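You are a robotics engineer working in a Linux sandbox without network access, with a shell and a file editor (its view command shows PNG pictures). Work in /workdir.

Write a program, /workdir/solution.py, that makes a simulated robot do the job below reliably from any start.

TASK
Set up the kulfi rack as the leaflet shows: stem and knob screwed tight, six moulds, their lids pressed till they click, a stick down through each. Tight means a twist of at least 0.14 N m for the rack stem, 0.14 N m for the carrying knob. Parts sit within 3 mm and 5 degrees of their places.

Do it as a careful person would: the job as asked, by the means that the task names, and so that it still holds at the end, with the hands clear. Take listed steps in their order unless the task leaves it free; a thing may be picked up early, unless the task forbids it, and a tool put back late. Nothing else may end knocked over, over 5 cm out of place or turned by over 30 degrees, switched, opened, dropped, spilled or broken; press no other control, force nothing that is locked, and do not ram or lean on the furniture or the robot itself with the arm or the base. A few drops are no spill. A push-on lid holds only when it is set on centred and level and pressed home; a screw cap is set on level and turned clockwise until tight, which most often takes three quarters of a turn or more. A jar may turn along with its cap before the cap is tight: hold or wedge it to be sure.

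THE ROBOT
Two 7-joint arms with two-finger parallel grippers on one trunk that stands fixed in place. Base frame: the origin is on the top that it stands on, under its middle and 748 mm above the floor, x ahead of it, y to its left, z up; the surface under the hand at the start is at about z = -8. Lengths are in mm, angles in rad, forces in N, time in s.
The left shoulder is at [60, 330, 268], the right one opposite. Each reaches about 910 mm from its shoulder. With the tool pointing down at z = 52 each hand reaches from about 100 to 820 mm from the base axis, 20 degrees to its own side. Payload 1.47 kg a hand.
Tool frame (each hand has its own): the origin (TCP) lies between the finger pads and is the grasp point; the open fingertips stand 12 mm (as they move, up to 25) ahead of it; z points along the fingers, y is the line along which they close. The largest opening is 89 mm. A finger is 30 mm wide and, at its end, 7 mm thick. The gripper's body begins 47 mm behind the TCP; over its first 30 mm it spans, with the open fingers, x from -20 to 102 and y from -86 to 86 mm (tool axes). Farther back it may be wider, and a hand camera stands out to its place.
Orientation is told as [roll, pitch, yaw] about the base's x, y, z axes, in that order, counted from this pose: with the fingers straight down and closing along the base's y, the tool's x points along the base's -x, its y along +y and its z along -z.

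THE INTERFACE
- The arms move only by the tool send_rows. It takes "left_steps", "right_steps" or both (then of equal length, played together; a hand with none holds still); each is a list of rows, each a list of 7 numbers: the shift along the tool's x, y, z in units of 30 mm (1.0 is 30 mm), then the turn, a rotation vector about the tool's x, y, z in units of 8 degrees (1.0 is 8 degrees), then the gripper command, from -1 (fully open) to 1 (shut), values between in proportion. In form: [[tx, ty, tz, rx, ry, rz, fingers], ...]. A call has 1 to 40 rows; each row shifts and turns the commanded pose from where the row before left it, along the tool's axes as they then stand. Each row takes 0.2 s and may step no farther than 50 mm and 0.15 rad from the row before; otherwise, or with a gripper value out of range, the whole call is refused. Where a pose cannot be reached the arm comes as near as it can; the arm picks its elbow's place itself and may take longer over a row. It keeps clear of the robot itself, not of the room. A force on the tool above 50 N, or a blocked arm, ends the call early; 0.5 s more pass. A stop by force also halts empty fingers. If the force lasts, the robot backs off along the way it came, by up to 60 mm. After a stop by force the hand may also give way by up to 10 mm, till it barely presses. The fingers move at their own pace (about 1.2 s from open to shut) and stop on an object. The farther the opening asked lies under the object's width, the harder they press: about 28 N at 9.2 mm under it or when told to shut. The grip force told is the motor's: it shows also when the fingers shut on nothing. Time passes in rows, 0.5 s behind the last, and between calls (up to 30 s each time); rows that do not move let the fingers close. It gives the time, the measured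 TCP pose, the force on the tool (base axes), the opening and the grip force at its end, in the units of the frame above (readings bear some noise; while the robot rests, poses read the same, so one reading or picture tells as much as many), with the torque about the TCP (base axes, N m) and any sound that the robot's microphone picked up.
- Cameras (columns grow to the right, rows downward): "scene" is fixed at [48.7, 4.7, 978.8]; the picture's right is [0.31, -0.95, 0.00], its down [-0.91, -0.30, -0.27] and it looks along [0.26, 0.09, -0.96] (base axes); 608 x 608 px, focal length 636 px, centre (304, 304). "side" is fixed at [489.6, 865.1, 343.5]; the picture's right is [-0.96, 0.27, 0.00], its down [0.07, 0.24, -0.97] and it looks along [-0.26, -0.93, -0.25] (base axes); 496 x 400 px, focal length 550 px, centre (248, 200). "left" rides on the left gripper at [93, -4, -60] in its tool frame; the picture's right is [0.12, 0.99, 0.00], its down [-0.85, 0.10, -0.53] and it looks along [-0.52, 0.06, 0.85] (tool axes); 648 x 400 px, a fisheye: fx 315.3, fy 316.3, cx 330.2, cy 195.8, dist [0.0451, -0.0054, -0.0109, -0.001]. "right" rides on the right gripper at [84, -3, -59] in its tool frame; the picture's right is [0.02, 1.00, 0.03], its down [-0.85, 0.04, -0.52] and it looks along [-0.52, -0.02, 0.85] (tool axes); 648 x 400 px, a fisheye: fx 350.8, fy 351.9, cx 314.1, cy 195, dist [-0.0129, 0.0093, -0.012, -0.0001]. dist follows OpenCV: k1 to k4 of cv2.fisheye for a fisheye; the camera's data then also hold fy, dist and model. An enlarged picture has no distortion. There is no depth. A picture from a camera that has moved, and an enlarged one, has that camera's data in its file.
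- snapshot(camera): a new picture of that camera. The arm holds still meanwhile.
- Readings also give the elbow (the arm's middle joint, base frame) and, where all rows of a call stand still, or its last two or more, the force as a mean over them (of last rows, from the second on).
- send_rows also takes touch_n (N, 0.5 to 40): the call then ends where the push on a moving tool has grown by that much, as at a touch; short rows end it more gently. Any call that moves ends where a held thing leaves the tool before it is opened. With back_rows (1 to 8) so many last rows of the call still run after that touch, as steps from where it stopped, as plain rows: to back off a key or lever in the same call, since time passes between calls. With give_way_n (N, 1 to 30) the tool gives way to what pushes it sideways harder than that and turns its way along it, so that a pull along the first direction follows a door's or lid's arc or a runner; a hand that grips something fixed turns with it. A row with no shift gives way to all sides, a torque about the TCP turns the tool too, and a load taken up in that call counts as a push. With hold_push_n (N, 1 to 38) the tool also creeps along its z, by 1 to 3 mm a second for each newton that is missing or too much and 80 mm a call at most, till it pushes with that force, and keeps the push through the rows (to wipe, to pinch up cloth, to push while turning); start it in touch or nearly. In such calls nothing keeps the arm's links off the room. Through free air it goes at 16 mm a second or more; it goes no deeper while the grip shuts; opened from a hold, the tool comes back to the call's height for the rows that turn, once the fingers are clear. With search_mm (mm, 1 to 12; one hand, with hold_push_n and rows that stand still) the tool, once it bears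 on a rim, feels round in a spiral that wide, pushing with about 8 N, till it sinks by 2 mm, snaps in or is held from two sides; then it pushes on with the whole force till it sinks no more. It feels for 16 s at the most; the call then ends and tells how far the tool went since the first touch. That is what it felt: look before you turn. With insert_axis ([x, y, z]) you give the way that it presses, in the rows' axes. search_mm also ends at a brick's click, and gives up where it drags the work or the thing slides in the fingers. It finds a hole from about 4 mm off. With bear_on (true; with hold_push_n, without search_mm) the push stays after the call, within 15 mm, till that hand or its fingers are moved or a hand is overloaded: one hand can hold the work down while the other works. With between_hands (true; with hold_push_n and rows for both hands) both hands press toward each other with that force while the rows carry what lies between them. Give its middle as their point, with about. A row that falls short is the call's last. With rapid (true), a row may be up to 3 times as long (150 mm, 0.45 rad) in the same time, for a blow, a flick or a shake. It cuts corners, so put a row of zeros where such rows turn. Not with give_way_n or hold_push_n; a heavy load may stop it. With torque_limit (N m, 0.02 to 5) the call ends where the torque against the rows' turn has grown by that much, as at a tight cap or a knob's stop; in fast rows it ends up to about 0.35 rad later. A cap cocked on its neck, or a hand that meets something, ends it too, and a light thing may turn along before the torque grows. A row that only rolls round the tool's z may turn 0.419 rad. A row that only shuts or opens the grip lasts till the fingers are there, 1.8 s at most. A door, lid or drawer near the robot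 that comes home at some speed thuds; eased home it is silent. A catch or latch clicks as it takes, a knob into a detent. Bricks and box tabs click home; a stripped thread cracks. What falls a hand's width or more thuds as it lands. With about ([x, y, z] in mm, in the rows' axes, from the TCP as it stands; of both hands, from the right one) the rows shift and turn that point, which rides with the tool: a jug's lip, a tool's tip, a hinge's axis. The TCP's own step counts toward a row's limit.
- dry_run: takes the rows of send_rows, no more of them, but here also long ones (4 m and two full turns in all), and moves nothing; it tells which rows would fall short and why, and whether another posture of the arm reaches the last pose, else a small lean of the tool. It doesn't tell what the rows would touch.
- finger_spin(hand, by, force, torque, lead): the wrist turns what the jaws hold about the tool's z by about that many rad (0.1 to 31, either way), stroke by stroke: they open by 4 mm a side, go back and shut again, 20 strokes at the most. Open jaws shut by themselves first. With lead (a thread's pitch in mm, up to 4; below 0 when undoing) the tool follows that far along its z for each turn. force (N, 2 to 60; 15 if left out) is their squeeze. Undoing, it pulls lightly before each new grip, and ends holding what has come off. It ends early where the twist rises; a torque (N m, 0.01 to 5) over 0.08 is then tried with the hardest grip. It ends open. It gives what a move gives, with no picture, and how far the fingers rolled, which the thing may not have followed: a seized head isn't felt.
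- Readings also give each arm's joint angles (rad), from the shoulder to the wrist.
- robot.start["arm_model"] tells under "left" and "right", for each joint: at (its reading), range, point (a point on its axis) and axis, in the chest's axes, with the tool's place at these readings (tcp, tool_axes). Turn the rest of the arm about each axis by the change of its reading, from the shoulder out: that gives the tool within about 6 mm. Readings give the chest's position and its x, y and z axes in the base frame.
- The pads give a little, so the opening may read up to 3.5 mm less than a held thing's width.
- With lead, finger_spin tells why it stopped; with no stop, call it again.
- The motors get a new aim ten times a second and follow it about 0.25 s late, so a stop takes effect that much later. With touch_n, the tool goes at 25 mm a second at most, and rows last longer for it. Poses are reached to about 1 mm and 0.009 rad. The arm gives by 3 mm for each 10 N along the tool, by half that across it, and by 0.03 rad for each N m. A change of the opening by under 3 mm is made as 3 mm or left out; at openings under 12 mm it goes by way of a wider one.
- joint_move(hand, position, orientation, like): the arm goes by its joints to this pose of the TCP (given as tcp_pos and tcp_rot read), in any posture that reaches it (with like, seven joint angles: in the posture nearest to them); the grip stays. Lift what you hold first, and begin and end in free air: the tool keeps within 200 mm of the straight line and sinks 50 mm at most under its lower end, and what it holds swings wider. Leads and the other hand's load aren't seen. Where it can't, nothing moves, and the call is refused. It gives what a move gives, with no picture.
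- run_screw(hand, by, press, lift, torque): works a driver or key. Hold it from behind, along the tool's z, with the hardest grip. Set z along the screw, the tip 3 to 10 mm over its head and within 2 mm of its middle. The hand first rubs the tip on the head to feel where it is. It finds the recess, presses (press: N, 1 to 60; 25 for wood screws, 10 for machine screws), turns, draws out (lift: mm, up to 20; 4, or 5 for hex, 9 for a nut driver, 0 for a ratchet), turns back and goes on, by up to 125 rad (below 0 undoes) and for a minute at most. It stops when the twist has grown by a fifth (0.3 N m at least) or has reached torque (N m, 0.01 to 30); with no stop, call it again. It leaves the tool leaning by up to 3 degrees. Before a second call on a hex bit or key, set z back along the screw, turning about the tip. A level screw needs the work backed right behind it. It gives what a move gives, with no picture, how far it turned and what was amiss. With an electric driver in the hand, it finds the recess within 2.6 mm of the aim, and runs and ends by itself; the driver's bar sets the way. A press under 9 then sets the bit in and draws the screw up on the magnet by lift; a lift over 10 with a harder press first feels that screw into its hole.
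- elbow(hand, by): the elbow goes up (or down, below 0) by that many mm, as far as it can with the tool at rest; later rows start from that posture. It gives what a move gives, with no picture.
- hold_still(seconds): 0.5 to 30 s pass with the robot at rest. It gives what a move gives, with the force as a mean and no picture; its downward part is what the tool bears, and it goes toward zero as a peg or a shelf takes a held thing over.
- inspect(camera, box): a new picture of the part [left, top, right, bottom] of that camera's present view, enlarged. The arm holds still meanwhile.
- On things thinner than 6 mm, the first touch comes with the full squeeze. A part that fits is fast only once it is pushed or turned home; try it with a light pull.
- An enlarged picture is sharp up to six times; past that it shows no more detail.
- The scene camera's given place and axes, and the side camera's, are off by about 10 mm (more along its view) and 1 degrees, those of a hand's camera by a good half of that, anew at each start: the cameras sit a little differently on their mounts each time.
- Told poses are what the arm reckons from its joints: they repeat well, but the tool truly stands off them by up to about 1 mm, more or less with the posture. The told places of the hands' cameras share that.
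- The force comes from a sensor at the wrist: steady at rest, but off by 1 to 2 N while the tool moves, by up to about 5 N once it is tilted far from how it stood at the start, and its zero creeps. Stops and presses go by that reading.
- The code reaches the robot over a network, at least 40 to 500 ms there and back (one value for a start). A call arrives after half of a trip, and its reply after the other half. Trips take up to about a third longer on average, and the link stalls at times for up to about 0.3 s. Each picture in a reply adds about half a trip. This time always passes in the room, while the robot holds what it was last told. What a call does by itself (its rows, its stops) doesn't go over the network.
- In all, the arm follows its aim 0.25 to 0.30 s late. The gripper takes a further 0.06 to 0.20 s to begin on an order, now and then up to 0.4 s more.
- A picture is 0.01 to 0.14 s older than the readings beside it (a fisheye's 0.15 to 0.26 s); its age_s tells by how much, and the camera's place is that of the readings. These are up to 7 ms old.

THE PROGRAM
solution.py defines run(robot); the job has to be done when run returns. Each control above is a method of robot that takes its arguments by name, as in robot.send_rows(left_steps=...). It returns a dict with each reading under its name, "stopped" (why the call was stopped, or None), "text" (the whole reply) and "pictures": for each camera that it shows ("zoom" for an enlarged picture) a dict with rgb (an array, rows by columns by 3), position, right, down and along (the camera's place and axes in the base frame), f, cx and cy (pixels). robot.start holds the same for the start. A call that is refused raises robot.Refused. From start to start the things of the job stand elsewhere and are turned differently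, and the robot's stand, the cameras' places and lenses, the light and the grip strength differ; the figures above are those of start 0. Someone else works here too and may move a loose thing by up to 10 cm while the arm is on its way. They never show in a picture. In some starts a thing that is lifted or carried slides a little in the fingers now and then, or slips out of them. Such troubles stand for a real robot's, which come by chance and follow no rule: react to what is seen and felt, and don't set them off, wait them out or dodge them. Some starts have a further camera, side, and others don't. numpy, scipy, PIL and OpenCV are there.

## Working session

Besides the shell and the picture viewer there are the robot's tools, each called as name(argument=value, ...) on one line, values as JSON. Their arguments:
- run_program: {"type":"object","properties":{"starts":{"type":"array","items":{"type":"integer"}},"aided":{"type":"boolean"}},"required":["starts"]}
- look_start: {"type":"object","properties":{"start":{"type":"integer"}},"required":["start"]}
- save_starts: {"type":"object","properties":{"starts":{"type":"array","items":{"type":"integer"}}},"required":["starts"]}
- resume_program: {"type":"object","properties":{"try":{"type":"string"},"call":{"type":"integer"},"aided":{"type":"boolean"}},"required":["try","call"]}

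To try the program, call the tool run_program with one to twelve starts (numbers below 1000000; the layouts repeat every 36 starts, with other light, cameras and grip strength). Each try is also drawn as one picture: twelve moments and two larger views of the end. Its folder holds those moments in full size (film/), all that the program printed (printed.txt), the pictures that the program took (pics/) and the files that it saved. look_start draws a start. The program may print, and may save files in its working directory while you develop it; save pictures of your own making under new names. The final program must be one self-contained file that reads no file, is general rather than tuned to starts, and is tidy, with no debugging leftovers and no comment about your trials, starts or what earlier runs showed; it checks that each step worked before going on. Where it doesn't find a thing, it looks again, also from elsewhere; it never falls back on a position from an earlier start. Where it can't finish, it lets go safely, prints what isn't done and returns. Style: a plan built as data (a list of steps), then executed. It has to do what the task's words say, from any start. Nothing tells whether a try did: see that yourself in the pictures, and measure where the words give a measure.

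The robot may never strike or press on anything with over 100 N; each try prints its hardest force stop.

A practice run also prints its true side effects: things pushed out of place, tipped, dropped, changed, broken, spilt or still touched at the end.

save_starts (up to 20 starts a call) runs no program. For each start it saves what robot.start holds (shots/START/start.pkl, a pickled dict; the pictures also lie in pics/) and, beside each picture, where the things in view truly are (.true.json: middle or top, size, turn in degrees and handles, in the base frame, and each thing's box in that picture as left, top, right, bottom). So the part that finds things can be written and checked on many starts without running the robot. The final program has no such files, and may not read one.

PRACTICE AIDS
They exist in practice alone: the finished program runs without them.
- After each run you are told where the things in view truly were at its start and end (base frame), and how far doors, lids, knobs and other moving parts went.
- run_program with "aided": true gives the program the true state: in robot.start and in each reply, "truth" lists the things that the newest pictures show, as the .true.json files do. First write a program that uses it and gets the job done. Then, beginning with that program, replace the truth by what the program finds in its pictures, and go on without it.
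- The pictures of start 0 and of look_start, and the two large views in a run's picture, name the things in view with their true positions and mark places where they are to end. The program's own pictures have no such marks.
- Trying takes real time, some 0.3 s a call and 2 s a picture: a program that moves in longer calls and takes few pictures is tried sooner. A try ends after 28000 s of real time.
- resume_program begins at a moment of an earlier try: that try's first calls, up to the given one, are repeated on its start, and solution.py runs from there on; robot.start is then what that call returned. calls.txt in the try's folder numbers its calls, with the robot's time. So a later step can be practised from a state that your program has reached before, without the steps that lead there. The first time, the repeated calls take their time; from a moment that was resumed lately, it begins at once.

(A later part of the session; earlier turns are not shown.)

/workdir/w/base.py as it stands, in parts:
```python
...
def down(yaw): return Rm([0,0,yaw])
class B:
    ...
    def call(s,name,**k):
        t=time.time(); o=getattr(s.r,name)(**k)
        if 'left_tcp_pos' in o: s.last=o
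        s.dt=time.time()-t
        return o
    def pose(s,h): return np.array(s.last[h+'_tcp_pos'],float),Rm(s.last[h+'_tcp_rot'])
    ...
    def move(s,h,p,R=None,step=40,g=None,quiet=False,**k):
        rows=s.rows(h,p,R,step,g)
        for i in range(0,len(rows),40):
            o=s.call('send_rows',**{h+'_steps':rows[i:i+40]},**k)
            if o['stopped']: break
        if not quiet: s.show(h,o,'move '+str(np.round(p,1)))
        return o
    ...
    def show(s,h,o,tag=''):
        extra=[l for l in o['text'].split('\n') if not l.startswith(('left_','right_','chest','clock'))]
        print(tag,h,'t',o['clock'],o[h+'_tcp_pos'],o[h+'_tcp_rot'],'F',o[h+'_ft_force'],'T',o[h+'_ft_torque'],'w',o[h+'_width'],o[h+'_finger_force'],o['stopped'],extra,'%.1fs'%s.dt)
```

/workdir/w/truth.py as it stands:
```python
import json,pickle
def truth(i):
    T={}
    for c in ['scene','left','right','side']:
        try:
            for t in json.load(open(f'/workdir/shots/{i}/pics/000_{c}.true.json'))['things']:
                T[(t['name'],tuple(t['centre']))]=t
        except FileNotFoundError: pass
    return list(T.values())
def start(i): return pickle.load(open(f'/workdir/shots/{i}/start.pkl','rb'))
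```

run_program(starts=[0], aided=true)

```text
start 0: the program ran to its end; ended at 20 s after 25 calls; force stops 0; side effects: none; picture: runs/003_start0/film.png
truly, at the start (base frame, mm): mould rack middle [256.0, 92.0, 30.0], turned -109.0 degrees; kulfi mould middle [273.0, 395.0, 38.0], turned 24.0 degrees; bamboo stick middle [440.0, 28.0, 66.0], turned 77.0 degrees; kulfi mould middle [265.0, 333.0, 38.0], turned -154.0 degrees; bamboo stick middle [449.0, 71.0, 66.0], turned 82.0 degrees; kulfi mould middle [244.0, 213.0, 38.0], turned -78.0 degrees; bamboo stick middle [459.0, 115.0, 66.0], turned 77.0 degrees; kulfi mould middle [219.0, 406.0, 38.0], turned 56.0 degrees; bamboo stick middle [469.0, 158.0, 66.0], turned 77.0 degrees; kulfi mould middle [400.0, 150.0, 38.0], turned -122.0 degrees; bamboo stick middle [478.0, 197.0, 66.0], turned 93.0 degrees; kulfi mould middle [331.0, 284.0, 38.0], turned 139.0 degrees; bamboo stick middle [489.0, 245.0, 66.0], turned 57.0 degrees; rack stem middle [429.0, -53.0, 57.0], turned -110.0 degrees; carrying knob middle [315.0, -137.0, 15.0], turned -131.0 degrees; mould lid middle [74.0, 94.0, 0.0], turned 167.0 degrees
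truly, at the end (base frame, mm): mould rack middle [256.0, 92.0, 30.0], turned -109.0 degrees; kulfi mould middle [273.0, 395.0, 38.0], turned 24.0 degrees; bamboo stick middle [440.0, 28.0, 66.0], turned 77.0 degrees; kulfi mould middle [265.0, 333.0, 38.0], turned -154.0 degrees; bamboo stick middle [449.0, 71.0, 66.0], turned 82.0 degrees; kulfi mould middle [244.0, 213.0, 38.0], turned -78.0 degrees; bamboo stick middle [459.0, 115.0, 66.0], turned 77.0 degrees; kulfi mould middle [219.0, 406.0, 38.0], turned 56.0 degrees; bamboo stick middle [469.0, 158.0, 66.0], turned 77.0 degrees; kulfi mould middle [400.0, 150.0, 38.0], turned -122.0 degrees; bamboo stick middle [478.0, 197.0, 66.0], turned 93.0 degrees; kulfi mould middle [331.0, 284.0, 38.0], turned 139.0 degrees; bamboo stick middle [489.0, 245.0, 66.0], turned 57.0 degrees; rack stem middle [429.0, -53.0, 57.0], turned -110.0 degrees; carrying knob middle [315.0, -137.0, 15.0], turned -131.0 degrees; mould lid middle [74.0, 94.0, 0.0], turned 167.0 degrees
d meet the robot's body; short by 0.0 mm and 3.211 rad; another posture of the arm reaches the last pose)", 'right hand would fall short': "row 2 (row 2: the arm would meet the robot's body; short by 0.0 mm and 3.211 rad; another posture of the arm reaches the last pose)", 'truth': [{'name': 'mould rack', 'centre': [256.0, 92.0, 30.0], 'size': [174.0, 174.0, 62.0], 'yaw': -109.0, 'tilt': 0, 'foot_top_z': [-1.0, 61.0]}, {'name': 'kulfi mould', 'centre': [273.0, 395.0, 38.0], 'size': [44.0, 44.0, 77.0], 'yaw': 24.0, 'tilt': 0, 'foot_top_z': [-1.0, 77.0]}, {'name': 'bamboo stick', 'centre': [440.0, 28.0, 66.0], 'size': [5.0, 5.0, 126.0], 'yaw': 77.0, 'tilt': 2, 'foot_top_z': [3.0, 129.0]}, {'name': 'kulfi mould', 'centre': [265.0, 333.0, 38.0], 'size': [44.0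, 44.0, 77.0], 'yaw': -154.0, 'tilt': 0, 'foot_top_z': [-1.0, 77.0]}, {'name': 'bamboo stick', 'centre': [449.0, 71.0, 66.0], 'size': [5.0, 5.0, 126.0], 'yaw': 82.0, 'tilt': 2, 'foot_top_z': [3.0, 129.0]}, {'name': 'kulfi mould', 'centre': [244.0, 213.0, 38.0], 'size': [44.0, 44.0, 77.0], 'yaw': -78.0, 'tilt': 0, 'foot_top_z': [-1.0, 77.0]}, {'name': 'bamboo stick', 'centre': [459.0, 115.0, 66.0], 'size': [5.0, 5.0, 126.0], 'yaw': 77.0, 'tilt': 2, 'foot_top_z': [3.0, 129.0]}, {'name': 'kulfi mould', 'centre': [219.0, 406.0, 38.0], 'size': [44.0, 44.0, 77.0], 'yaw': 56.0, 'tilt': 0, 'foot_top_z': [-1.0, 77.0]}, {'name': 'bamboo stick', 'centre': [469.0, 158.0, 66.0], 'size': [5.0, 5.0, 126.0], 'yaw': 77.0, 'tilt': 2, 'foot_top_z': [3.0, 129.0]}, {'name': 'kulfi mould', 'centre': [400.0, 150.0, 38.0], 'size': [44.0, 44.0, 77.0], 'yaw': -122.0, 'tilt': 0, 'foot_top_z': [-1.0, 77.0]}, {'name': 'bamboo stick', 'centre': [478.0, 197.0, 66.0], 'size': [5.0, 5.0, 126.0], 'yaw': 93.0, 'tilt': 2, 'foot_top_z': [3.0, 129.0]}, {'name': 'kulfi mould', 'centre': [331.0, 284.0, 38.0], 'size': [44.0, 44.0, 77.0], 'yaw': 139.0, 'tilt': 0, 'foot_top_z': [-1.0, 77.0]}, {'name': 'bamboo stick', 'centre': [489.0, 245.0, 66.0], 'size': [5.0, 5.0, 126.0], 'yaw': 57.0, 'tilt': 2, 'foot_top_z': [3.0, 129.0]}, {'name': 'rack stem', 'centre': [429.0, -53.0, 57.0], 'size': [25.0, 25.0, 108.0], 'yaw': -110.0, 'tilt': 0, 'foot_top_z': [3.0, 111.0]}, {'name': 'carrying knob', 'centre': [315.0, -137.0, 15.0], 'size': [35.0, 35.0, 32.0], 'yaw': -131.0, 'tilt': 0, 'foot_top_z': [-1.0, 31.0]}, {'name': 'mould lid', 'centre': [74.0, 94.0, 0.0], 'size': [45.0, 45.0, 16.0], 'yaw': 167.0, 'tilt': 0, 'foot_top_z': [-8.0, 8.0]}], 'pictures': {}}
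```

```bash
cd /workdir; ls runs/003_start0 runs/003_start0/pics; cut -c1-420 runs/003_start0/printed.txt; cat runs/003_start0/calls.txt | cut -c1-200 | head -8
```

```text
runs/003_start0:
calls.txt
film
film.png
pics
printed.txt
solution.py

runs/003_start0/pics:
000_left.json
000_left.png
000_right.json
000_right.png
000_scene.json
000_scene.png
000_side.json
000_side.png
003_scene.json
003_scene.png
004_zoom.json
004_zoom.png
005_zoom.json
005_zoom.png
006_zoom.json
006_zoom.png
007_zoom.json
007_zoom.png
008_zoom.json
008_zoom.png
010_right.json
010_right.png
011_zoom.json
011_zoom.png
012_zoom.json
012_zoom.png
016_right.json
016_right.png
017_zoom.json
017_zoom.png
020_right.json
020_right.png
025_right.json
025_right.png
/workdir/runs/003_start0 ['Refused', 'start']
[{'name': 'mould rack', 'centre': [256.0, 92.0, 30.0], 'size': [174.0, 174.0, 62.0], 'yaw': -109.0, 'tilt': 0, 'foot_top_z': [-1.0, 61.0]}, {'name': 'kulfi mould', 'centre': [273.0, 395.0, 38.0], 'size': [44.0, 44.0, 77.0], 'yaw': 24.0, 'tilt': 0, 'foot_top_z': [-1.0, 77.0]}, {'name': 'bamboo stick', 'centre': [440.0, 28.0, 66.0], 'size': [5.0, 5.0, 126.0], 'yaw': 77.0, 'tilt': 2, 'foot_top_z': [3.0, 129.0]}, {'name'
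move [400 420 300] left t 1.9 [400.2, 419.7, 300.0] [0.0, -0.002, -0.002] F [0.1, -0.1, -0.2] T [0.01, 0.01, 0.0] w 89.0 0.1 None ["left joints allow a turn about the tool's z of: [0.873, -6.283]"] 1.3s
dict_keys(['stopped', 'text', 'clock', 'left_tcp_pos', 'left_tcp_rot', 'left_ft_force', 'left_ft_torque', 'left_width', 'left_finger_force', 'left_joint angles', 'left_elbow', 'right_tcp_pos', 'right_tcp_rot', 'right_ft_force', 'right_ft_torque', 'right_width', 'right_finger_force', 'right_joint angles', 'right_elbow', "left joints allow a turn about the tool's z of", 'chest position', 'chest axes', 'truth', 'picture
clock: 1.9
left_tcp_pos: [400.2, 419.7, 300.0]
left_tcp_rot: [0.0, -0.002, -0.002]
left_ft_force: [0.1, -0.1, -0.2]
left_ft_torque: [0.01, 0.01, 0.0]
left_width: 89.0
left_finger_force: 0.1
left_joint angles: [1.255, -1.086, -0.918, 2.176, -0.796, 1.747, -2.615]
left_elbow: [23.0, 574.9, 433.0]
right_tcp_pos: [384.8, -66.7, 341.0]
right_tcp_rot: [0.002, 0.0, 0.005]
right_ft_force: [0.0, 0.1, 0.0]
right_ft_torque: [-0.01, -0.02, 0.01]
right_width: 89.0
right_finger_force: 0.0
right_joint angles: [0.67, -0.206, 0.007, 1.936, 0.003, 1.41, -2.468]
right_elbow: [53.1, -335.1, 566.1]
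left joints allow a turn about the tool's z of: [0.873, -6.283]
chest position: [0.0, 0.0, 267.9]
chest axes: [[1.0, 0.0001, 0.0], [-0.0001, 1.0, 0.0], [0.0, 0.0, 1.0]]
move [ 300 -350  300] right t 4.3 [347.8, -193.9, 321.1] [0.003, 0.0, 0.007] F [-0.1, -0.1, 0.0] T [0.02, -0.02, -0.01] w 89.0 0.0 stopped in row 6 (right hand): the arm was blocked (forearm on something outside); the commanded pose is now the measured one ["right joints allow a turn about the tool's z of: [6.283, -1.745]", 'the right forearm leant on something, up to 55 N', 'hardest press of base, trunk or arm so fa
dict_keys(['stopped', 'text', 'taken', 'truth', 'pictures']) taken 0.6419458389282227
1.97 times; it has an f, cx and cy of its own 0.5219006538391113 {'position': array([ 48.7,   4.7, 978.8]), 'right': array([ 0.3132, -0.9497,  0.    ]), 'down': array([-0.9136, -0.3013, -0.273 ]), 'along': array([ 0.2593,  0.0855, -0.962 ]), 'f': 1255.9, 'cx': 7.9, 'cy': 600.1, 'age_s': 0.103, 'rgb': (608, 608, 3)}
move [256  92 150] right t 7.3 [255.6, 92.9, 150.4] [0.0, 0.0, 0.005] F [0.3, 0.0, 0.2] T [0.02, 0.04, 0.01] w 89.0 0.2 None ["right joints allow a turn about the tool's z of: [5.061, -1.047]", 'hardest press of base, trunk or arm so far: 49 N', 'stops so far: 1'] 1.8s
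3.05 times; it has an f, cx and cy of its own 0.8778290748596191 {'position': array([172.4,  89.5, 209.1]), 'right': array([-0.0327,  0.9989, -0.033 ]), 'down': array([0.8518, 0.0451, 0.5219]), 'along': array([ 0.5229, -0.011 , -0.8524]), 'f': 1068.9, 'cx': 303.5, 'cy': 306.6, 'age_s': 0.228, 'rgb': (648, 648, 3)}
0.43 times; it has an f, cx and cy of its own 1.0544462203979492 {'position': array([172.6,  89.1, 209.3]), 'right': array([-0.0328,  0.999 , -0.0319]), 'down': array([0.8515, 0.0447, 0.5225]), 'along': array([ 0.5234, -0.01  , -0.8521]), 'f': 151.1, 'cx': 323.8, 'cy': 323.8, 'age_s': 0.211, 'rgb': (648, 648, 3)}
[{'name': 'mould rack', 'centre': [256.0, 92.0, 30.0], 'size': [174.0, 174.0, 62.0], 'yaw': -109.0, 'tilt': 0, 'foot_top_z': [-1.0, 61.0]}, {'name': 'kulfi mould', 'centre': [273.0, 395.0, 38.0], 'size': [44.0, 44.0, 77.0], 'yaw': 24.0, 'tilt': 0, 'foot_top_z': [-1.0, 77.0]}, {'name': 'bamboo stick', 'centre': [440.0, 28.0, 66.0], 'size': [5.0, 5.0, 126.0], 'yaw': 77.0, 'tilt': 2, 'foot_top_z': [3.0, 129.0]}, {'name'
move [ 315 -110  150] right t 10.3 [313.9, -110.4, 149.4] [0.002, 0.0, -0.002] F [0.0, 0.1, -0.3] T [-0.02, 0.01, -0.01] w 89.0 0.2 None ["right joints allow a turn about the tool's z of: [6.283, -0.698]", 'hardest press of base, trunk or arm so far: 49 N', 'stops so far: 1'] 2.0s
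move [ 315 -110   80] right t 12.1 [314.9, -110.5, 80.2] [0.002, 0.0, -0.002] F [-0.2, -0.2, -0.3] T [0.02, -0.02, -0.01] w 89.0 0.0 None ["right joints allow a turn about the tool's z of: [6.283, -0.524]", 'hardest press of base, trunk or arm so far: 49 N', 'stops so far: 1'] 1.5s
[{'name': 'mould rack', 'centre': [256.0, 92.0, 30.0], 'size': [174.0, 174.0, 62.0], 'yaw': -109.0, 'tilt': 0, 'foot_top_z': [-1.0, 61.0]}, {'name': 'kulfi mould', 'centre': [273.0, 395.0, 38.0], 'size': [44.0, 44.0, 77.0], 'yaw': 24.0, 'tilt': 0, 'foot_top_z': [-1.0, 77.0]}, {'name': 'bamboo stick', 'centre': [440.0, 28.0, 66.0], 'size': [5.0, 5.0, 126.0], 'yaw': 77.0, 'tilt': 2, 'foot_top_z': [3.0, 129.0]}, {'name'
grip 70 right t 13.5 [314.9, -110.5, 80.1] [0.002, 0.0, -0.002] F [-0.1, -0.1, -0.2] T [0.02, -0.02, -0.01] w 70.1 0.0 None ["right joints allow a turn about the tool's z of: [6.283, -0.524]", 'hardest press of base, trunk or arm so far: 49 N', 'stops so far: 1'] 0.8s
grip 50 right t 14.6 [314.9, -110.5, 80.2] [0.002, 0.0, -0.002] F [-0.1, -0.2, -0.3] T [0.03, -0.02, -0.01] w 49.9 0.0 None ["right joints allow a turn about the tool's z of: [6.283, -0.524]", 'hardest press of base, trunk or arm so far: 49 N', 'stops so far: 1'] 0.8s
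grip 30 right t 15.9 [314.9, -110.5, 80.2] [0.002, 0.0, -0.002] F [-0.2, -0.2, -0.3] T [0.03, -0.03, -0.01] w 30.1 0.0 None ["right joints allow a turn about the tool's z of: [6.283, -0.524]", 'hardest press of base, trunk or arm so far: 49 N', 'stops so far: 1'] 0.8s
grip 15 right t 17.1 [314.9, -110.5, 80.2] [0.002, 0.0, -0.002] F [-0.2, -0.2, -0.3] T [0.02, -0.03, -0.01] w 14.7 0.1 None ["right joints allow a turn about the tool's z of: [6.283, -0.524]", 'hardest press of base, trunk or arm so far: 49 N', 'stops so far: 1'] 1.0s
grip 0 right t 18.3 [314.9, -110.5, 80.2] [0.002, 0.0, -0.002] F [-0.2, -0.2, -0.3] T [0.02, -0.02, -0.01] w 0.0 22.4 None ["right joints allow a turn about the tool's z of: [6.283, -0.524]", 'hardest press of base, trunk or arm so far: 49 N', 'stops so far: 1'] 0.9s
grip 89 right t 20.4 [314.9, -110.5, 80.1] [0.002, 0.0, -0.002] F [-0.1, -0.1, -0.2] T [0.01, -0.01, 0.0] w 89.0 0.1 None ["right joints allow a turn about the tool's z of: [6.283, -0.524]", 'hardest press of base, trunk or arm so far: 49 N', 'stops so far: 1'] 1.5s
{'stopped': None, 'text': "right hand would fall short: row 2 (row 2: the arm would meet the robot's body; short by 0.0 mm and 3.211 rad; another posture of the arm reaches the last pose)", 'right hand would fall short': "row 2 (row 2: the arm would meet the robot's body; short by 0.0 mm and 3.211 rad; another posture of the arm reaches the last pose)", 'truth': [{'name': 'mould rack', 'centre': [256.0, 92.0, 30.0], 
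1 1.9 s send_rows
2 4.3 s send_rows
3 4.4 s snapshot
4 4.5 s inspect
5 4.6 s inspect
6 4.7 s inspect
7 4.8 s inspect
8 4.9 s inspect
```

View /workdir/runs/003_start0/film.png

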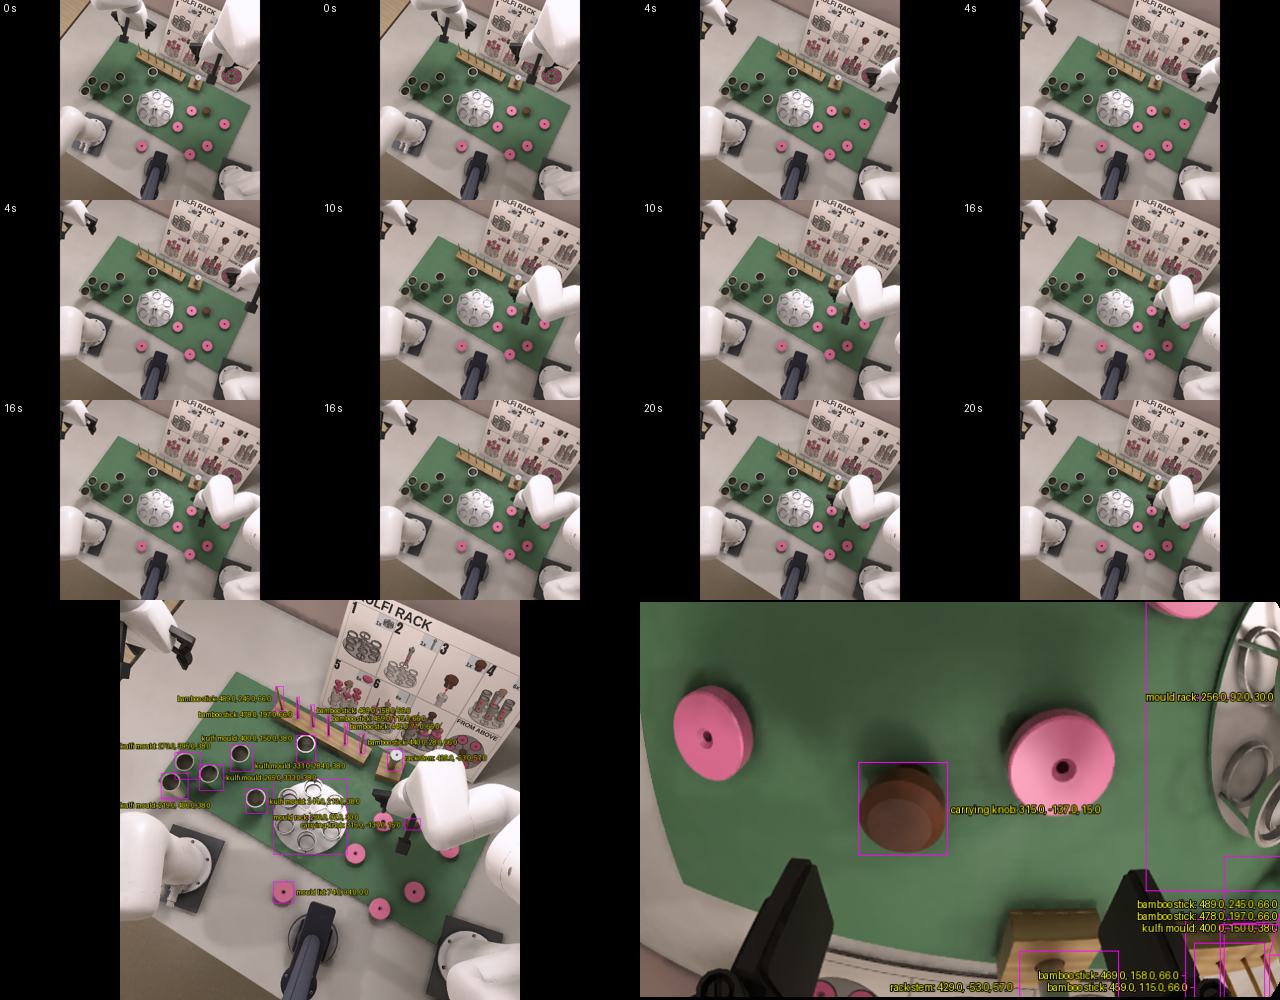

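```bash
cd /workdir; ls runs/003_start0/film; cat > w/mont.py <<'E'
import sys,cv2,numpy as np
def mont(files,out,cols=3,h=600,label=True):
    ims=[]
    for f in files:
        im=cv2.imread(f) if isinstance(f,str) else f
        s=min(h/im.shape[0],h*1.62/im.shape[1]) if im.shape[1]>1.1*im.shape[0] else h/im.shape[0]
        im=cv2.resize(im,None,fx=s,fy=s,interpolation=cv2.INTER_AREA if s<1 else cv2.INTER_CUBIC)
        if label and isinstance(f,str): cv2.putText(im,f.split('/')[-1][:-4],(5,18),0,0.55,(0,255,255),2)
        ims.append(im)
    W=max(i.shape[1] for i in ims);H=max(i.shape[0] for i in ims)
    ims=[cv2.copyMakeBorder(i,0,H-i.shape[0],0,W-i.shape[1],0) for i in ims]
    while len(ims)%cols: ims.append(np.zeros_like(ims[0]))
    cv2.imwrite(out,np.vstack([np.hstack(ims[i:i+cols]) for i in range(0,len(ims),cols)]))
if __name__=='__main__':
    mont(sys.argv[3:],'/workdir/w/v.png',int(sys.argv[1]),int(sys.argv[2]))
E
cd runs/003_start0/pics; python3 /workdir/w/mont.py 3 600 003_scene.png 004_zoom.png 005_zoom.png 006_zoom.png 007_zoom.png 008_zoom.png
```

```text
00_0s.png
01_0s.png
02_4s.png
03_4s.png
04_4s.png
05_10s.png
06_10s.png
07_16s.png
08_16s.png
09_16s.png
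10_20s.png
11_20s.png
```

View /workdir/w/v.png

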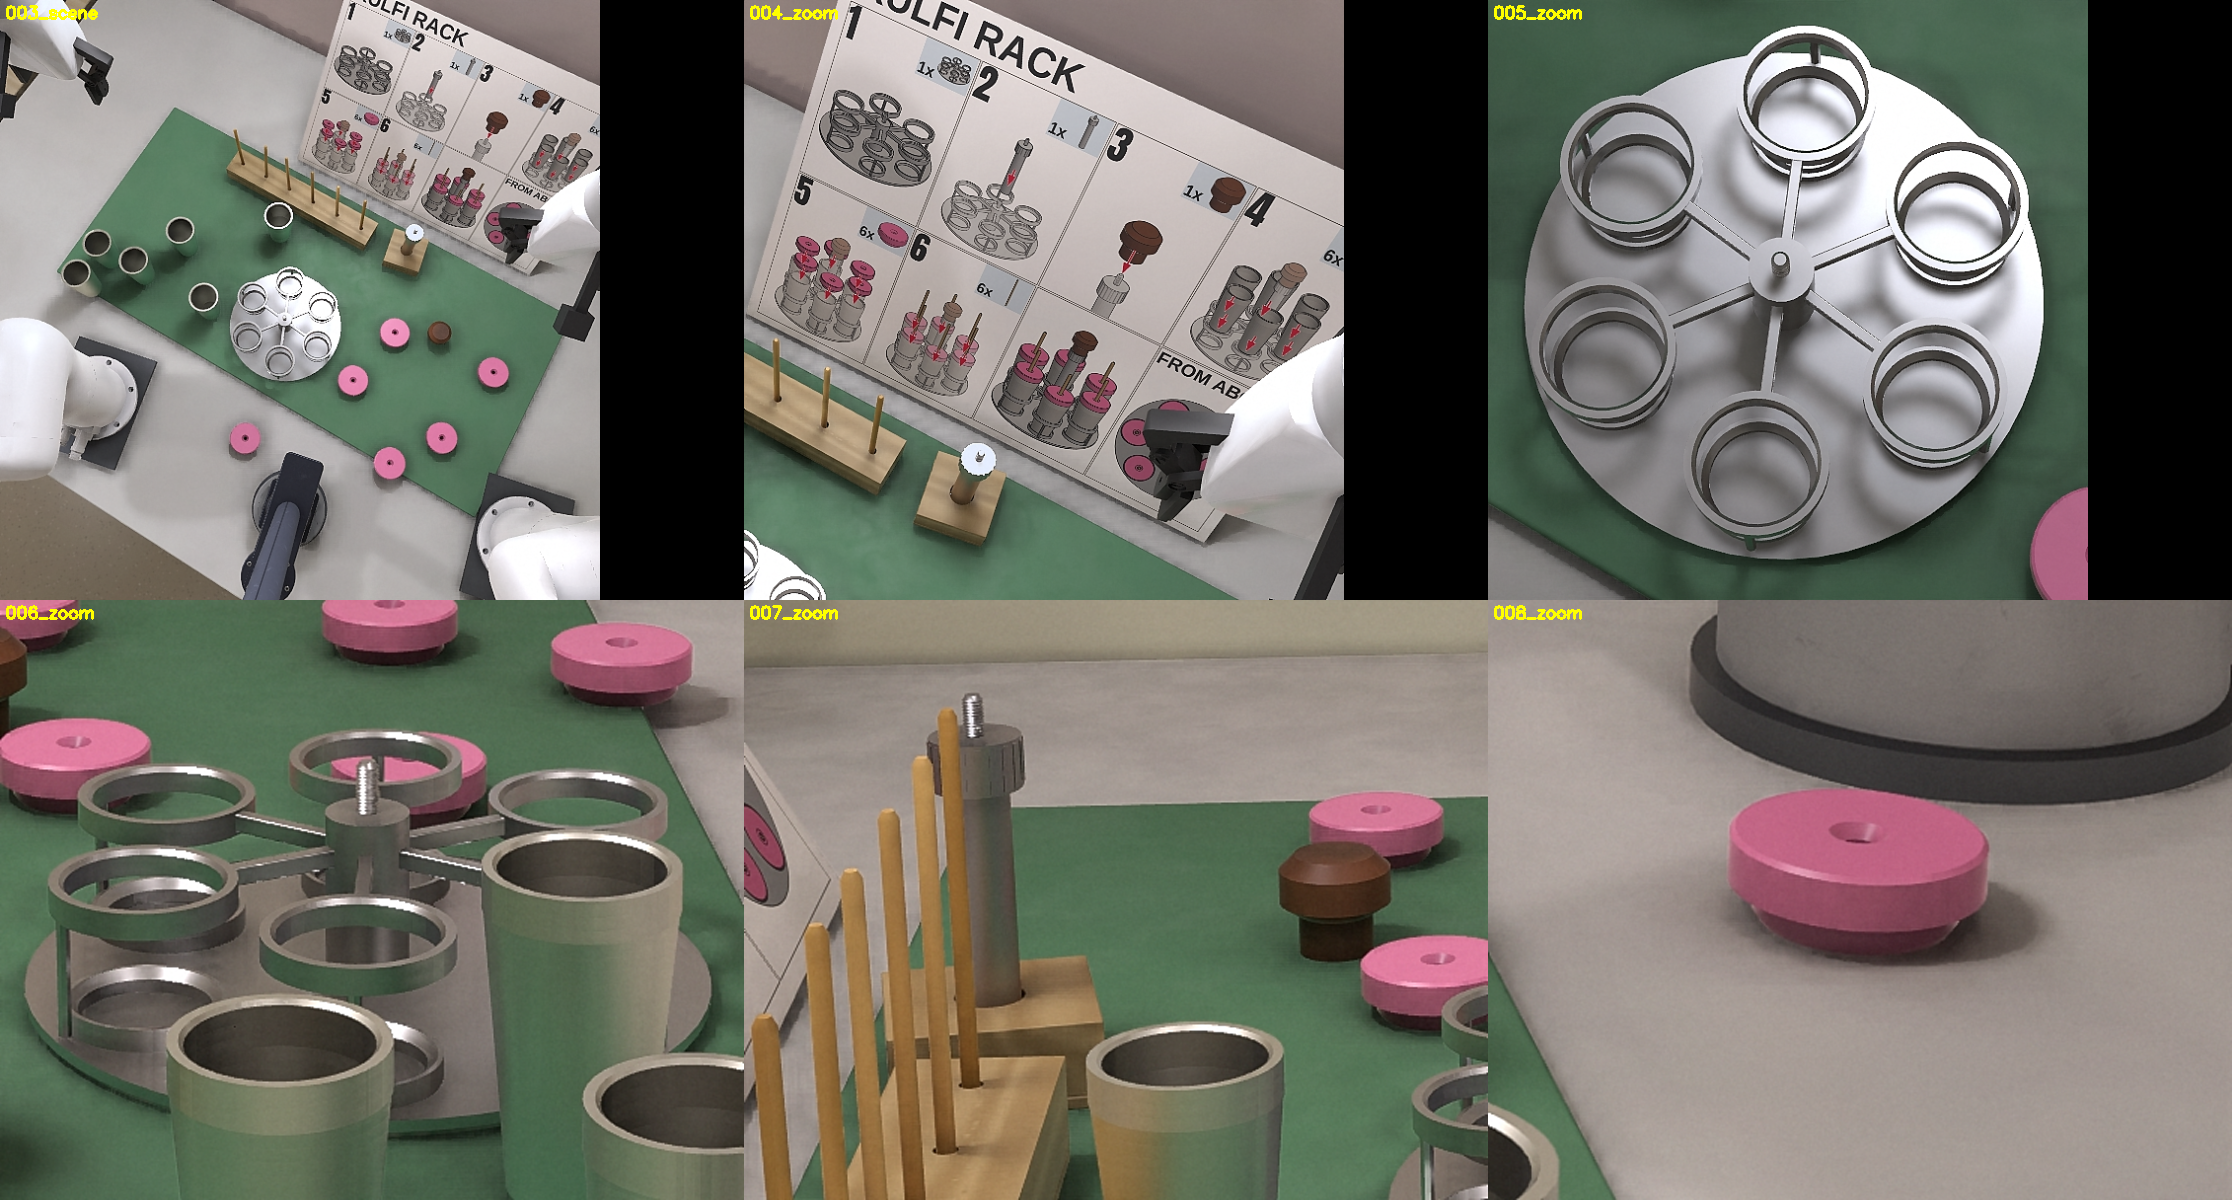

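```bash
cd /workdir/w; cat > cam.py <<'E'
import numpy as np, cv2
def proj(pic,P):
    R=np.array([pic['right'],pic['down'],pic['along']]); q=(np.asarray(P,float)-pic['position'])@R.T
    if pic.get('model')=='fisheye':
        r=np.hypot(q[...,0],q[...,1]); th=np.arctan2(r,q[...,2]); k=pic['dist']; t2=th*th
        d=th*(1+t2*(k[0]+t2*(k[1]+t2*(k[2]+t2*k[3]))))/np.maximum(r,1e-9)
        d=np.where(th>1.3,1e3,d)
        return np.stack([pic['cx']+pic['f']*q[...,0]*d,pic['cy']+pic['fy']*q[...,1]*d],-1)
    z=np.maximum(q[...,2],1e-3)
    return np.stack([pic['cx']+pic['f']*q[...,0]/z,pic['cy']+pic['f']*q[...,1]/z],-1)
def ortho(pic,z,x0=-250,x1=950,y0=-1000,y1=900,res=3,T=None):
    X,Y=np.meshgrid(np.arange(x1,x0,-res),np.arange(y1,y0,-res),indexing='ij')
    if T is not None:
        c,a=T; X,Y=c[0]+np.cos(a)*X-np.sin(a)*Y,c[1]+np.sin(a)*X+np.cos(a)*Y
    uv=proj(pic,np.stack([X,Y,X*0+z],-1)).astype(np.float32)
    return cv2.remap(pic['rgb'],uv[...,0]-.5,uv[...,1]-.5,cv2.INTER_LINEAR)
E
python3 -c "
from truth import *; from cam import *; from mont import mont
ims=[]
for i in range(36):
    s=start(i); z=[t for t in truth(i) if t['name']=='carrying knob'][0]['foot_top_z'][0]
    o=ortho(s['pictures']['scene'],z,res=2).astype(float)
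    m=((o[...,1]>1.2*o[...,0])&(o[...,1]>1.1*o[...,2])&(o[...,1]>25)).astype(np.uint8)
    m=cv2.morphologyEx(m,cv2.MORPH_OPEN,np.ones((5,5)))
    r,c=np.nonzero(m); P=np.stack([950-2*r,900-2*c],1).astype(np.float32)
    (cx,cy),(w,h),a=cv2.minAreaRect(P)
    if w>h: w,h,a=h,w,a-90
    a=(a+90)%180-90
    print(i,'mat',round(cx),round(cy),round(w),round(h),round(a,1),'z',z,'elb',s['left_elbow'],s['right_elbow'],s['right_joint angles'][:3],'cam',s['pictures']['scene']['position'],s['pictures']['scene']['f'])
    ims.append(ortho(s['pictures']['scene'],z-8,-600,550,-900,800,3,((cx,cy),np.radians(a)))[...,::-1].copy())
    cv2.putText(ims[-1],str(i),(10,30),0,1,(0,0,255),2)
    for y in (-500,-600,-700): cv2.line(ims[-1],((800-y)//3,0),((800-y)//3,400),(255,0,0),1)
    for x in (200,300,400): cv2.line(ims[-1],(0,(550-x)//3),(600,(550-x)//3),(255,0,0),1)
mont([ims[i] for i in (5,8,10,13,15,17,21,22,24,26,29,33)],'v.png',4,300)
"
```

```text
0 mat 328 78 355 763 -12.0 z -1.0 elb [150.1, 513.9, 483.9] [53.1, -335.1, 566.1] [0.67, -0.206, 0.007] cam [ 48.7   4.7 978.8] 636.2
1 mat 354 34 357 765 2.3 z 3.0 elb [83.1, 408.1, 554.2] [77.0, -374.0, 561.9] [1.169, -0.251, -0.677] cam [ 100.7  192.7 1010.3] 703.3
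2 mat 394 66 335 744 3.8 z -1.0 elb [34.0, 485.1, 521.0] [36.9, -404.0, 555.1] [1.023, -0.422, -0.363] cam [ 167.5    4.2 1033.9] 749.9
3 mat 374 -48 336 744 9.3 z 1.0 elb [47.1, 360.1, 564.0] [26.9, -466.0, 531.0] [1.107, -0.62, -0.646] cam [-10.2  54.7 974.8] 705.2
4 mat 365 33 356 739 7.5 z 2.0 elb [68.9, 333.9, 566.0] [71.1, -383.9, 561.1] [1.157, -0.295, -0.649] cam [ 67.9  66.2 976.6] 666.3
5 mat 362 37 342 786 7.4 z 4.0 elb [75.9, 331.9, 564.9] [29.9, -461.9, 533.0] [1.101, -0.599, -0.677] cam [-103.6   23.2 1340.1] 835.2
6 mat 397 47 359 791 -12.8 z 2.0 elb [23.0, 379.0, 559.1] [78.0, -370.8, 562.0] [1.169, -0.244, -0.67] cam [  79.1 -172.   993.6] 536.9
7 mat 335 -72 336 777 14.7 z 5.0 elb [84.0, 312.9, 563.9] [30.1, -221.1, 543.1] [-1.0, -0.511, 0.703] cam [  75.8  -23.2 1034.9] 738.5
8 mat 375 32 336 797 -4.5 z 4.0 elb [42.0, 476.9, 525.9] [60.8, -404.1, 556.0] [1.148, -0.37, -0.642] cam [ -19.6  -69.6 1048.7] 545.6
9 mat 396 -77 353 739 14.3 z 0.0 elb [67.1, 318.0, 565.0] [33.1, -530.9, 485.9] [1.223, -0.843, -0.953] cam [ 130.3 -214.9 1005.9] 717.5
10 mat 357 -143 347 788 -2.2 z 4.0 elb [145.1, 264.1, 546.0] [34.0, -243.1, 550.9] [-0.991, -0.454, 0.517] cam [ 46.3 109.4 949.7] 559.1
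11 mat 350 -6 350 751 -6.8 z 2.0 elb [75.1, 337.1, 564.9] [97.0, -502.0, 507.9] [1.529, -0.71, -1.005] cam [ -50.7   28.3 1054.7] 754.6
12 mat 342 -143 346 748 9.5 z 1.0 elb [136.2, 278.1, 551.0] [71.0, -241.1, 552.0] [-1.283, -0.41, 0.759] cam [ 68.7 -46.4 976.5] 751.1
13 mat 419 -18 343 792 9.9 z 5.0 elb [73.1, 340.0, 565.0] [24.0, -470.1, 528.0] [1.105, -0.644, -0.627] cam [  18.8   20.7 1074.2] 629.2
14 mat 342 -61 333 779 -4.7 z 4.0 elb [75.9, 332.1, 564.9] [31.9, -459.1, 535.0] [1.117, -0.592, -0.625] cam [  93.7 -200.8  998.1] 635.5
15 mat 386 47 341 777 -9.5 z 0.0 elb [40.0, 427.1, 548.9] [73.1, -377.0, 561.9] [1.154, -0.272, -0.634] cam [ 195.    86.2 1005.7] 566.9
16 mat 364 58 359 777 11.0 z 4.0 elb [92.1, 532.0, 485.0] [174.1, -508.9, 477.0] [-1.248, 0.82, 1.808] cam [ 196.9 -272.2 1018.7] 664.0
17 mat 380 -87 341 777 14.3 z 7.0 elb [131.0, 280.9, 552.9] [31.9, -533.0, 483.9] [1.222, -0.853, -0.942] cam [ -37.3 -134.8 1011.7] 645.9
18 mat 401 46 333 731 -2.4 z -2.0 elb [104.0, 502.0, 507.1] [50.9, -341.9, 564.9] [0.728, -0.227, -0.056] cam [ 324.  -165.1 1391.9] 787.2
19 mat 400 -82 339 770 14.2 z 3.0 elb [126.0, 289.1, 555.1] [53.1, -535.0, 483.1] [1.346, -0.871, -0.841] cam [  -1.1 -154.6 1007.6] 635.6
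20 mat 369 -110 355 790 14.4 z 5.0 elb [58.1, 325.0, 566.2] [52.0, -561.1, 455.9] [1.346, -0.977, -0.988] cam [  23.6 -184.2  994.4] 664.7
21 mat 334 -76 341 753 12.4 z -2.0 elb [130.0, 284.1, 554.0] [39.9, -228.9, 547.1] [-1.03, -0.464, 0.731] cam [ 17.2 113.6 948.4] 677.5
22 mat 351 80 331 737 1.9 z 5.0 elb [35.9, 479.1, 523.9] [80.0, -366.0, 563.0] [1.166, -0.225, -0.658] cam [ 141.1   23.7 1006.6] 608.6
23 mat 336 -34 341 756 -7.3 z 1.0 elb [92.0, 310.0, 563.0] [80.1, -520.0, 496.3] [1.429, -0.768, -1.079] cam [ 127.2  -40.2 1030.1] 598.7
24 mat 398 75 344 751 -10.7 z 6.0 elb [6.0, 384.9, 555.0] [64.0, -392.1, 559.0] [1.119, -0.328, -0.632] cam [  73.4 -104.1  964.3] 556.2
25 mat 360 -28 337 777 1.5 z 0.0 elb [77.9, 334.1, 564.9] [101.1, -493.0, 513.1] [1.522, -0.644, -1.206] cam [ 155.4 -325.6  971.9] 638.8
26 mat 376 76 350 797 -9.1 z -1.0 elb [75.0, 434.9, 546.1] [38.0, -406.9, 555.1] [0.948, -0.408, -0.545] cam [162.1 -96.  972.1] 508.3
27 mat 310 75 352 749 -13.4 z 3.0 elb [80.2, 530.9, 487.1] [79.1, -325.1, 565.0] [0.634, -0.115, -0.133] cam [ -33.2   65.8 1039.3] 613.8
28 mat 370 40 353 777 -0.8 z -2.0 elb [76.9, 412.9, 553.0] [60.9, -411.9, 553.9] [1.154, -0.389, -0.703] cam [ 54.  -32.3 990. ] 699.4
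29 mat 384 23 350 775 6.0 z 1.0 elb [61.0, 445.0, 543.1] [100.0, -493.8, 513.1] [1.548, -0.688, -0.976] cam [ 154.6   74.2 1028.5] 679.6
30 mat 392 -80 352 788 -12.7 z -1.0 elb [115.1, 294.9, 559.0] [57.2, -253.0, 555.3] [-1.035, -0.36, 0.78] cam [ 405.8   -7.  1366.7] 835.2
31 mat 302 -72 353 768 13.0 z 4.0 elb [54.1, 332.0, 566.1] [3.0, -496.0, 507.9] [1.065, -0.77, -0.614] cam [-198.2 -238.8 1303.3] 835.2
32 mat 354 6 329 750 -8.3 z -1.0 elb [75.1, 328.9, 565.1] [19.0, -477.1, 523.8] [1.096, -0.672, -0.623] cam [ 369.7 -122.2 1386.2] 774.9
33 mat 352 109 330 768 -5.0 z 7.0 elb [101.2, 507.2, 503.9] [50.0, -348.0, 565.2] [0.773, -0.243, -0.103] cam [   2.7  315.7 1050.1] 542.3
34 mat 395 1 340 742 9.5 z 7.0 elb [38.0, 377.9, 561.1] [65.9, -395.0, 558.0] [1.154, -0.337, -0.649] cam [548.7  96.  994.5] 655.6
35 mat 374 -73 345 800 -0.3 z 4.0 elb [126.1, 301.9, 557.1] [14.0, -456.1, 533.0] [1.061, -0.627, -0.417] cam [  54.3  -15.3 1004.9] 712.7
```

View /workdir/w/v.png

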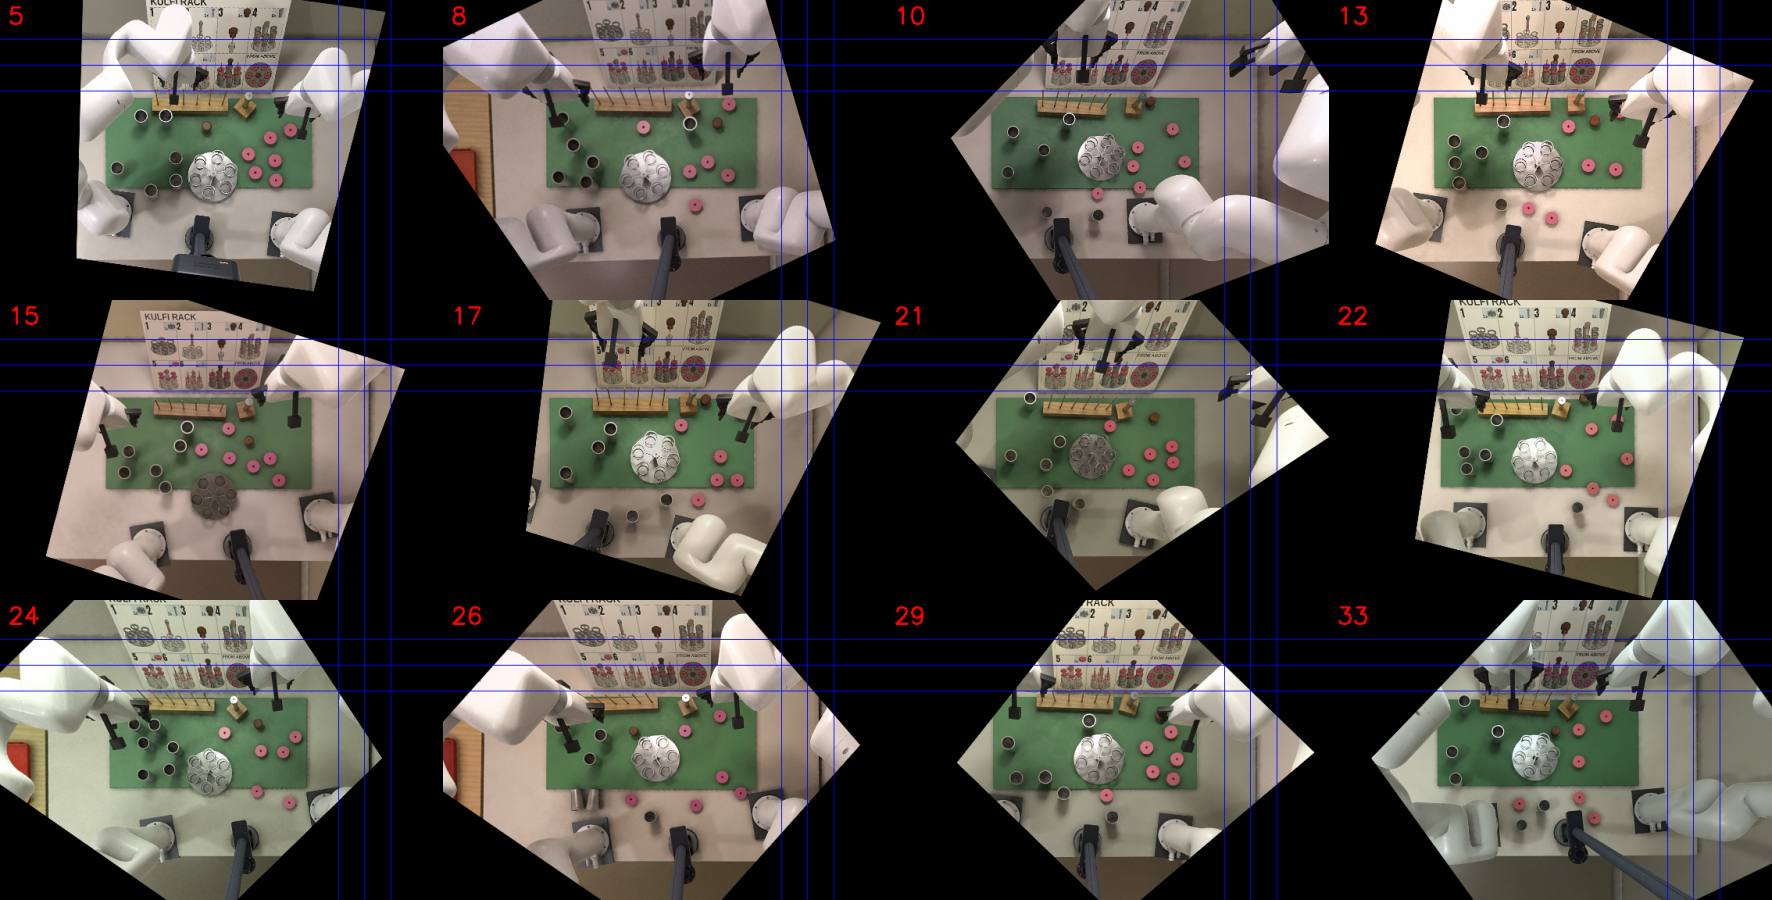

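```bash
cd /workdir; cat > w/kin.py <<'E'
import numpy as np
from scipy.spatial.transform import Rotation as Rot
def rotv(a,t):
    K=np.array([[0,-a[2],a[1]],[a[2],0,-a[0]],[-a[1],a[0],0]]); return np.eye(3)+np.sin(t)*K+(1-np.cos(t))*K@K
class Kin:
    def __init__(s,start,h):
        m=start['arm_model'][h]; C=np.array(start['chest axes']); c=np.array(start['chest position'])
        s.at=np.array(m['at']); s.rng=np.array(m['range']); s.pt=np.array(m['point'])@C+c; s.ax=np.array(m['axis'])@C
        s.ax/=np.linalg.norm(s.ax,axis=1)[:,None]
        s.tcp=np.array(m['tcp'])@C+c; s.R=(np.array(m['tool_axes'])@C).T
    def fk(s,q):
        R=np.eye(3);t=np.zeros(3);P=[];A=[]
        for i in range(7):
            p=R@s.pt[i]+t;a=R@s.ax[i];P.append(p);A.append(a)
            Q=rotv(a,q[i]-s.at[i]);R=Q@R;t=Q@(t-p)+p
        return R@s.tcp+t,R@s.R,np.array(P),np.array(A)
    def jac(s,q):
        p,R,P,A=s.fk(q); return p,R,np.vstack([np.cross(A,p-P).T/1000,A.T])
    def ik(s,q,p,R,n=30):
        q=np.array(q,float)
        for _ in range(n):
            a,B,J=s.jac(q); e=np.r_[(p-a)/1000,Rot.from_matrix(R@B.T).as_rotvec()]
            if np.abs(e).max()<1e-5: break
            d=J.T@np.linalg.solve(J@J.T+1e-5*np.eye(6),e); q+=d*min(1,0.3/np.abs(d).max())
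        return q
E
cat w/base.py w/kin.py > solution.py; cat >> solution.py <<'E'
def run(robot):
    b=B(robot); log=[]
    K={h:Kin(robot.start,h) for h in('left','right')}
    def rec(h,tag):
        o=b.last; q=np.array(o[h+'_joint angles']); p,R,P,A=K[h].fk(q)
        log.append((h,tag,q,b.pose(h))); print(tag,h,o['clock'],o[h+'_tcp_pos'],o[h+'_tcp_rot'],'fkerr',np.round(p-b.pose(h)[0],1),q,o[h+'_elbow'],o['stopped'],'%.1f'%b.dt)
    h='left'; rec(h,'start')
    for i in range(3):
        b.call('send_rows',left_steps=[[0,0,0,0,0,0,-1]]*3); rec(h,'still')
    for i in range(4):
        b.call('send_rows',left_steps=[[0,0,0.3*(-1)**i,0,0,0,-1]]*3); rec(h,'updown')
    for y in (100,200,300,400):
        b.move(h,[400,y,300],down(0),quiet=True); rec(h,'y')
    for y in (300,200,100):
        b.move(h,[400,y,300],down(0),quiet=True); rec(h,'y')
    for i in range(2):
        b.move(h,[400,400,300],down(0),step=10,quiet=True); rec(h,'slow')
        b.move(h,[400,100,300],down(0),step=10,quiet=True); rec(h,'slow')
    q=np.array(b.last[h+'_joint angles'])
    for q3 in (0,0.7):
        q0=np.array([0.6-q3,-0.2,q3,1.9,0,1.4,q[6]]); qq=K[h].ik(q0,np.array([400,100,300.]),down(0)); print('like',np.round(qq,3))
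        o=b.call('joint_move',hand=h,position=[400,100,300],orientation=[0,0,0],like=[float(x) for x in qq]); rec(h,'jm'); b.show(h,o)
        for i in range(2):
            b.move(h,[400,100,200],down(0),step=10,quiet=True); rec(h,'dn')
            b.move(h,[400,100,300],down(0),step=10,quiet=True); rec(h,'up')
        b.move(h,[400,400,300],down(0),quiet=True); rec(h,'y')
        b.move(h,[400,100,300],down(0),quiet=True); rec(h,'y')
    o=b.call('elbow',hand=h,by=-50); rec(h,'elb')
    o=b.call('elbow',hand=h,by=100); rec(h,'elb')
    b.move(h,[400,300,300],down(0),quiet=True); rec(h,'y')
    h='right'; rec(h,'start')
    for y in (-400,-300,-200,-100,0,-100,-200,-300,-400):
        b.move(h,[380,y,300],down(0),quiet=True); rec(h,'y')
    pickle.dump(log,open('log.pkl','wb'))
E
```

```text
(no output)
```

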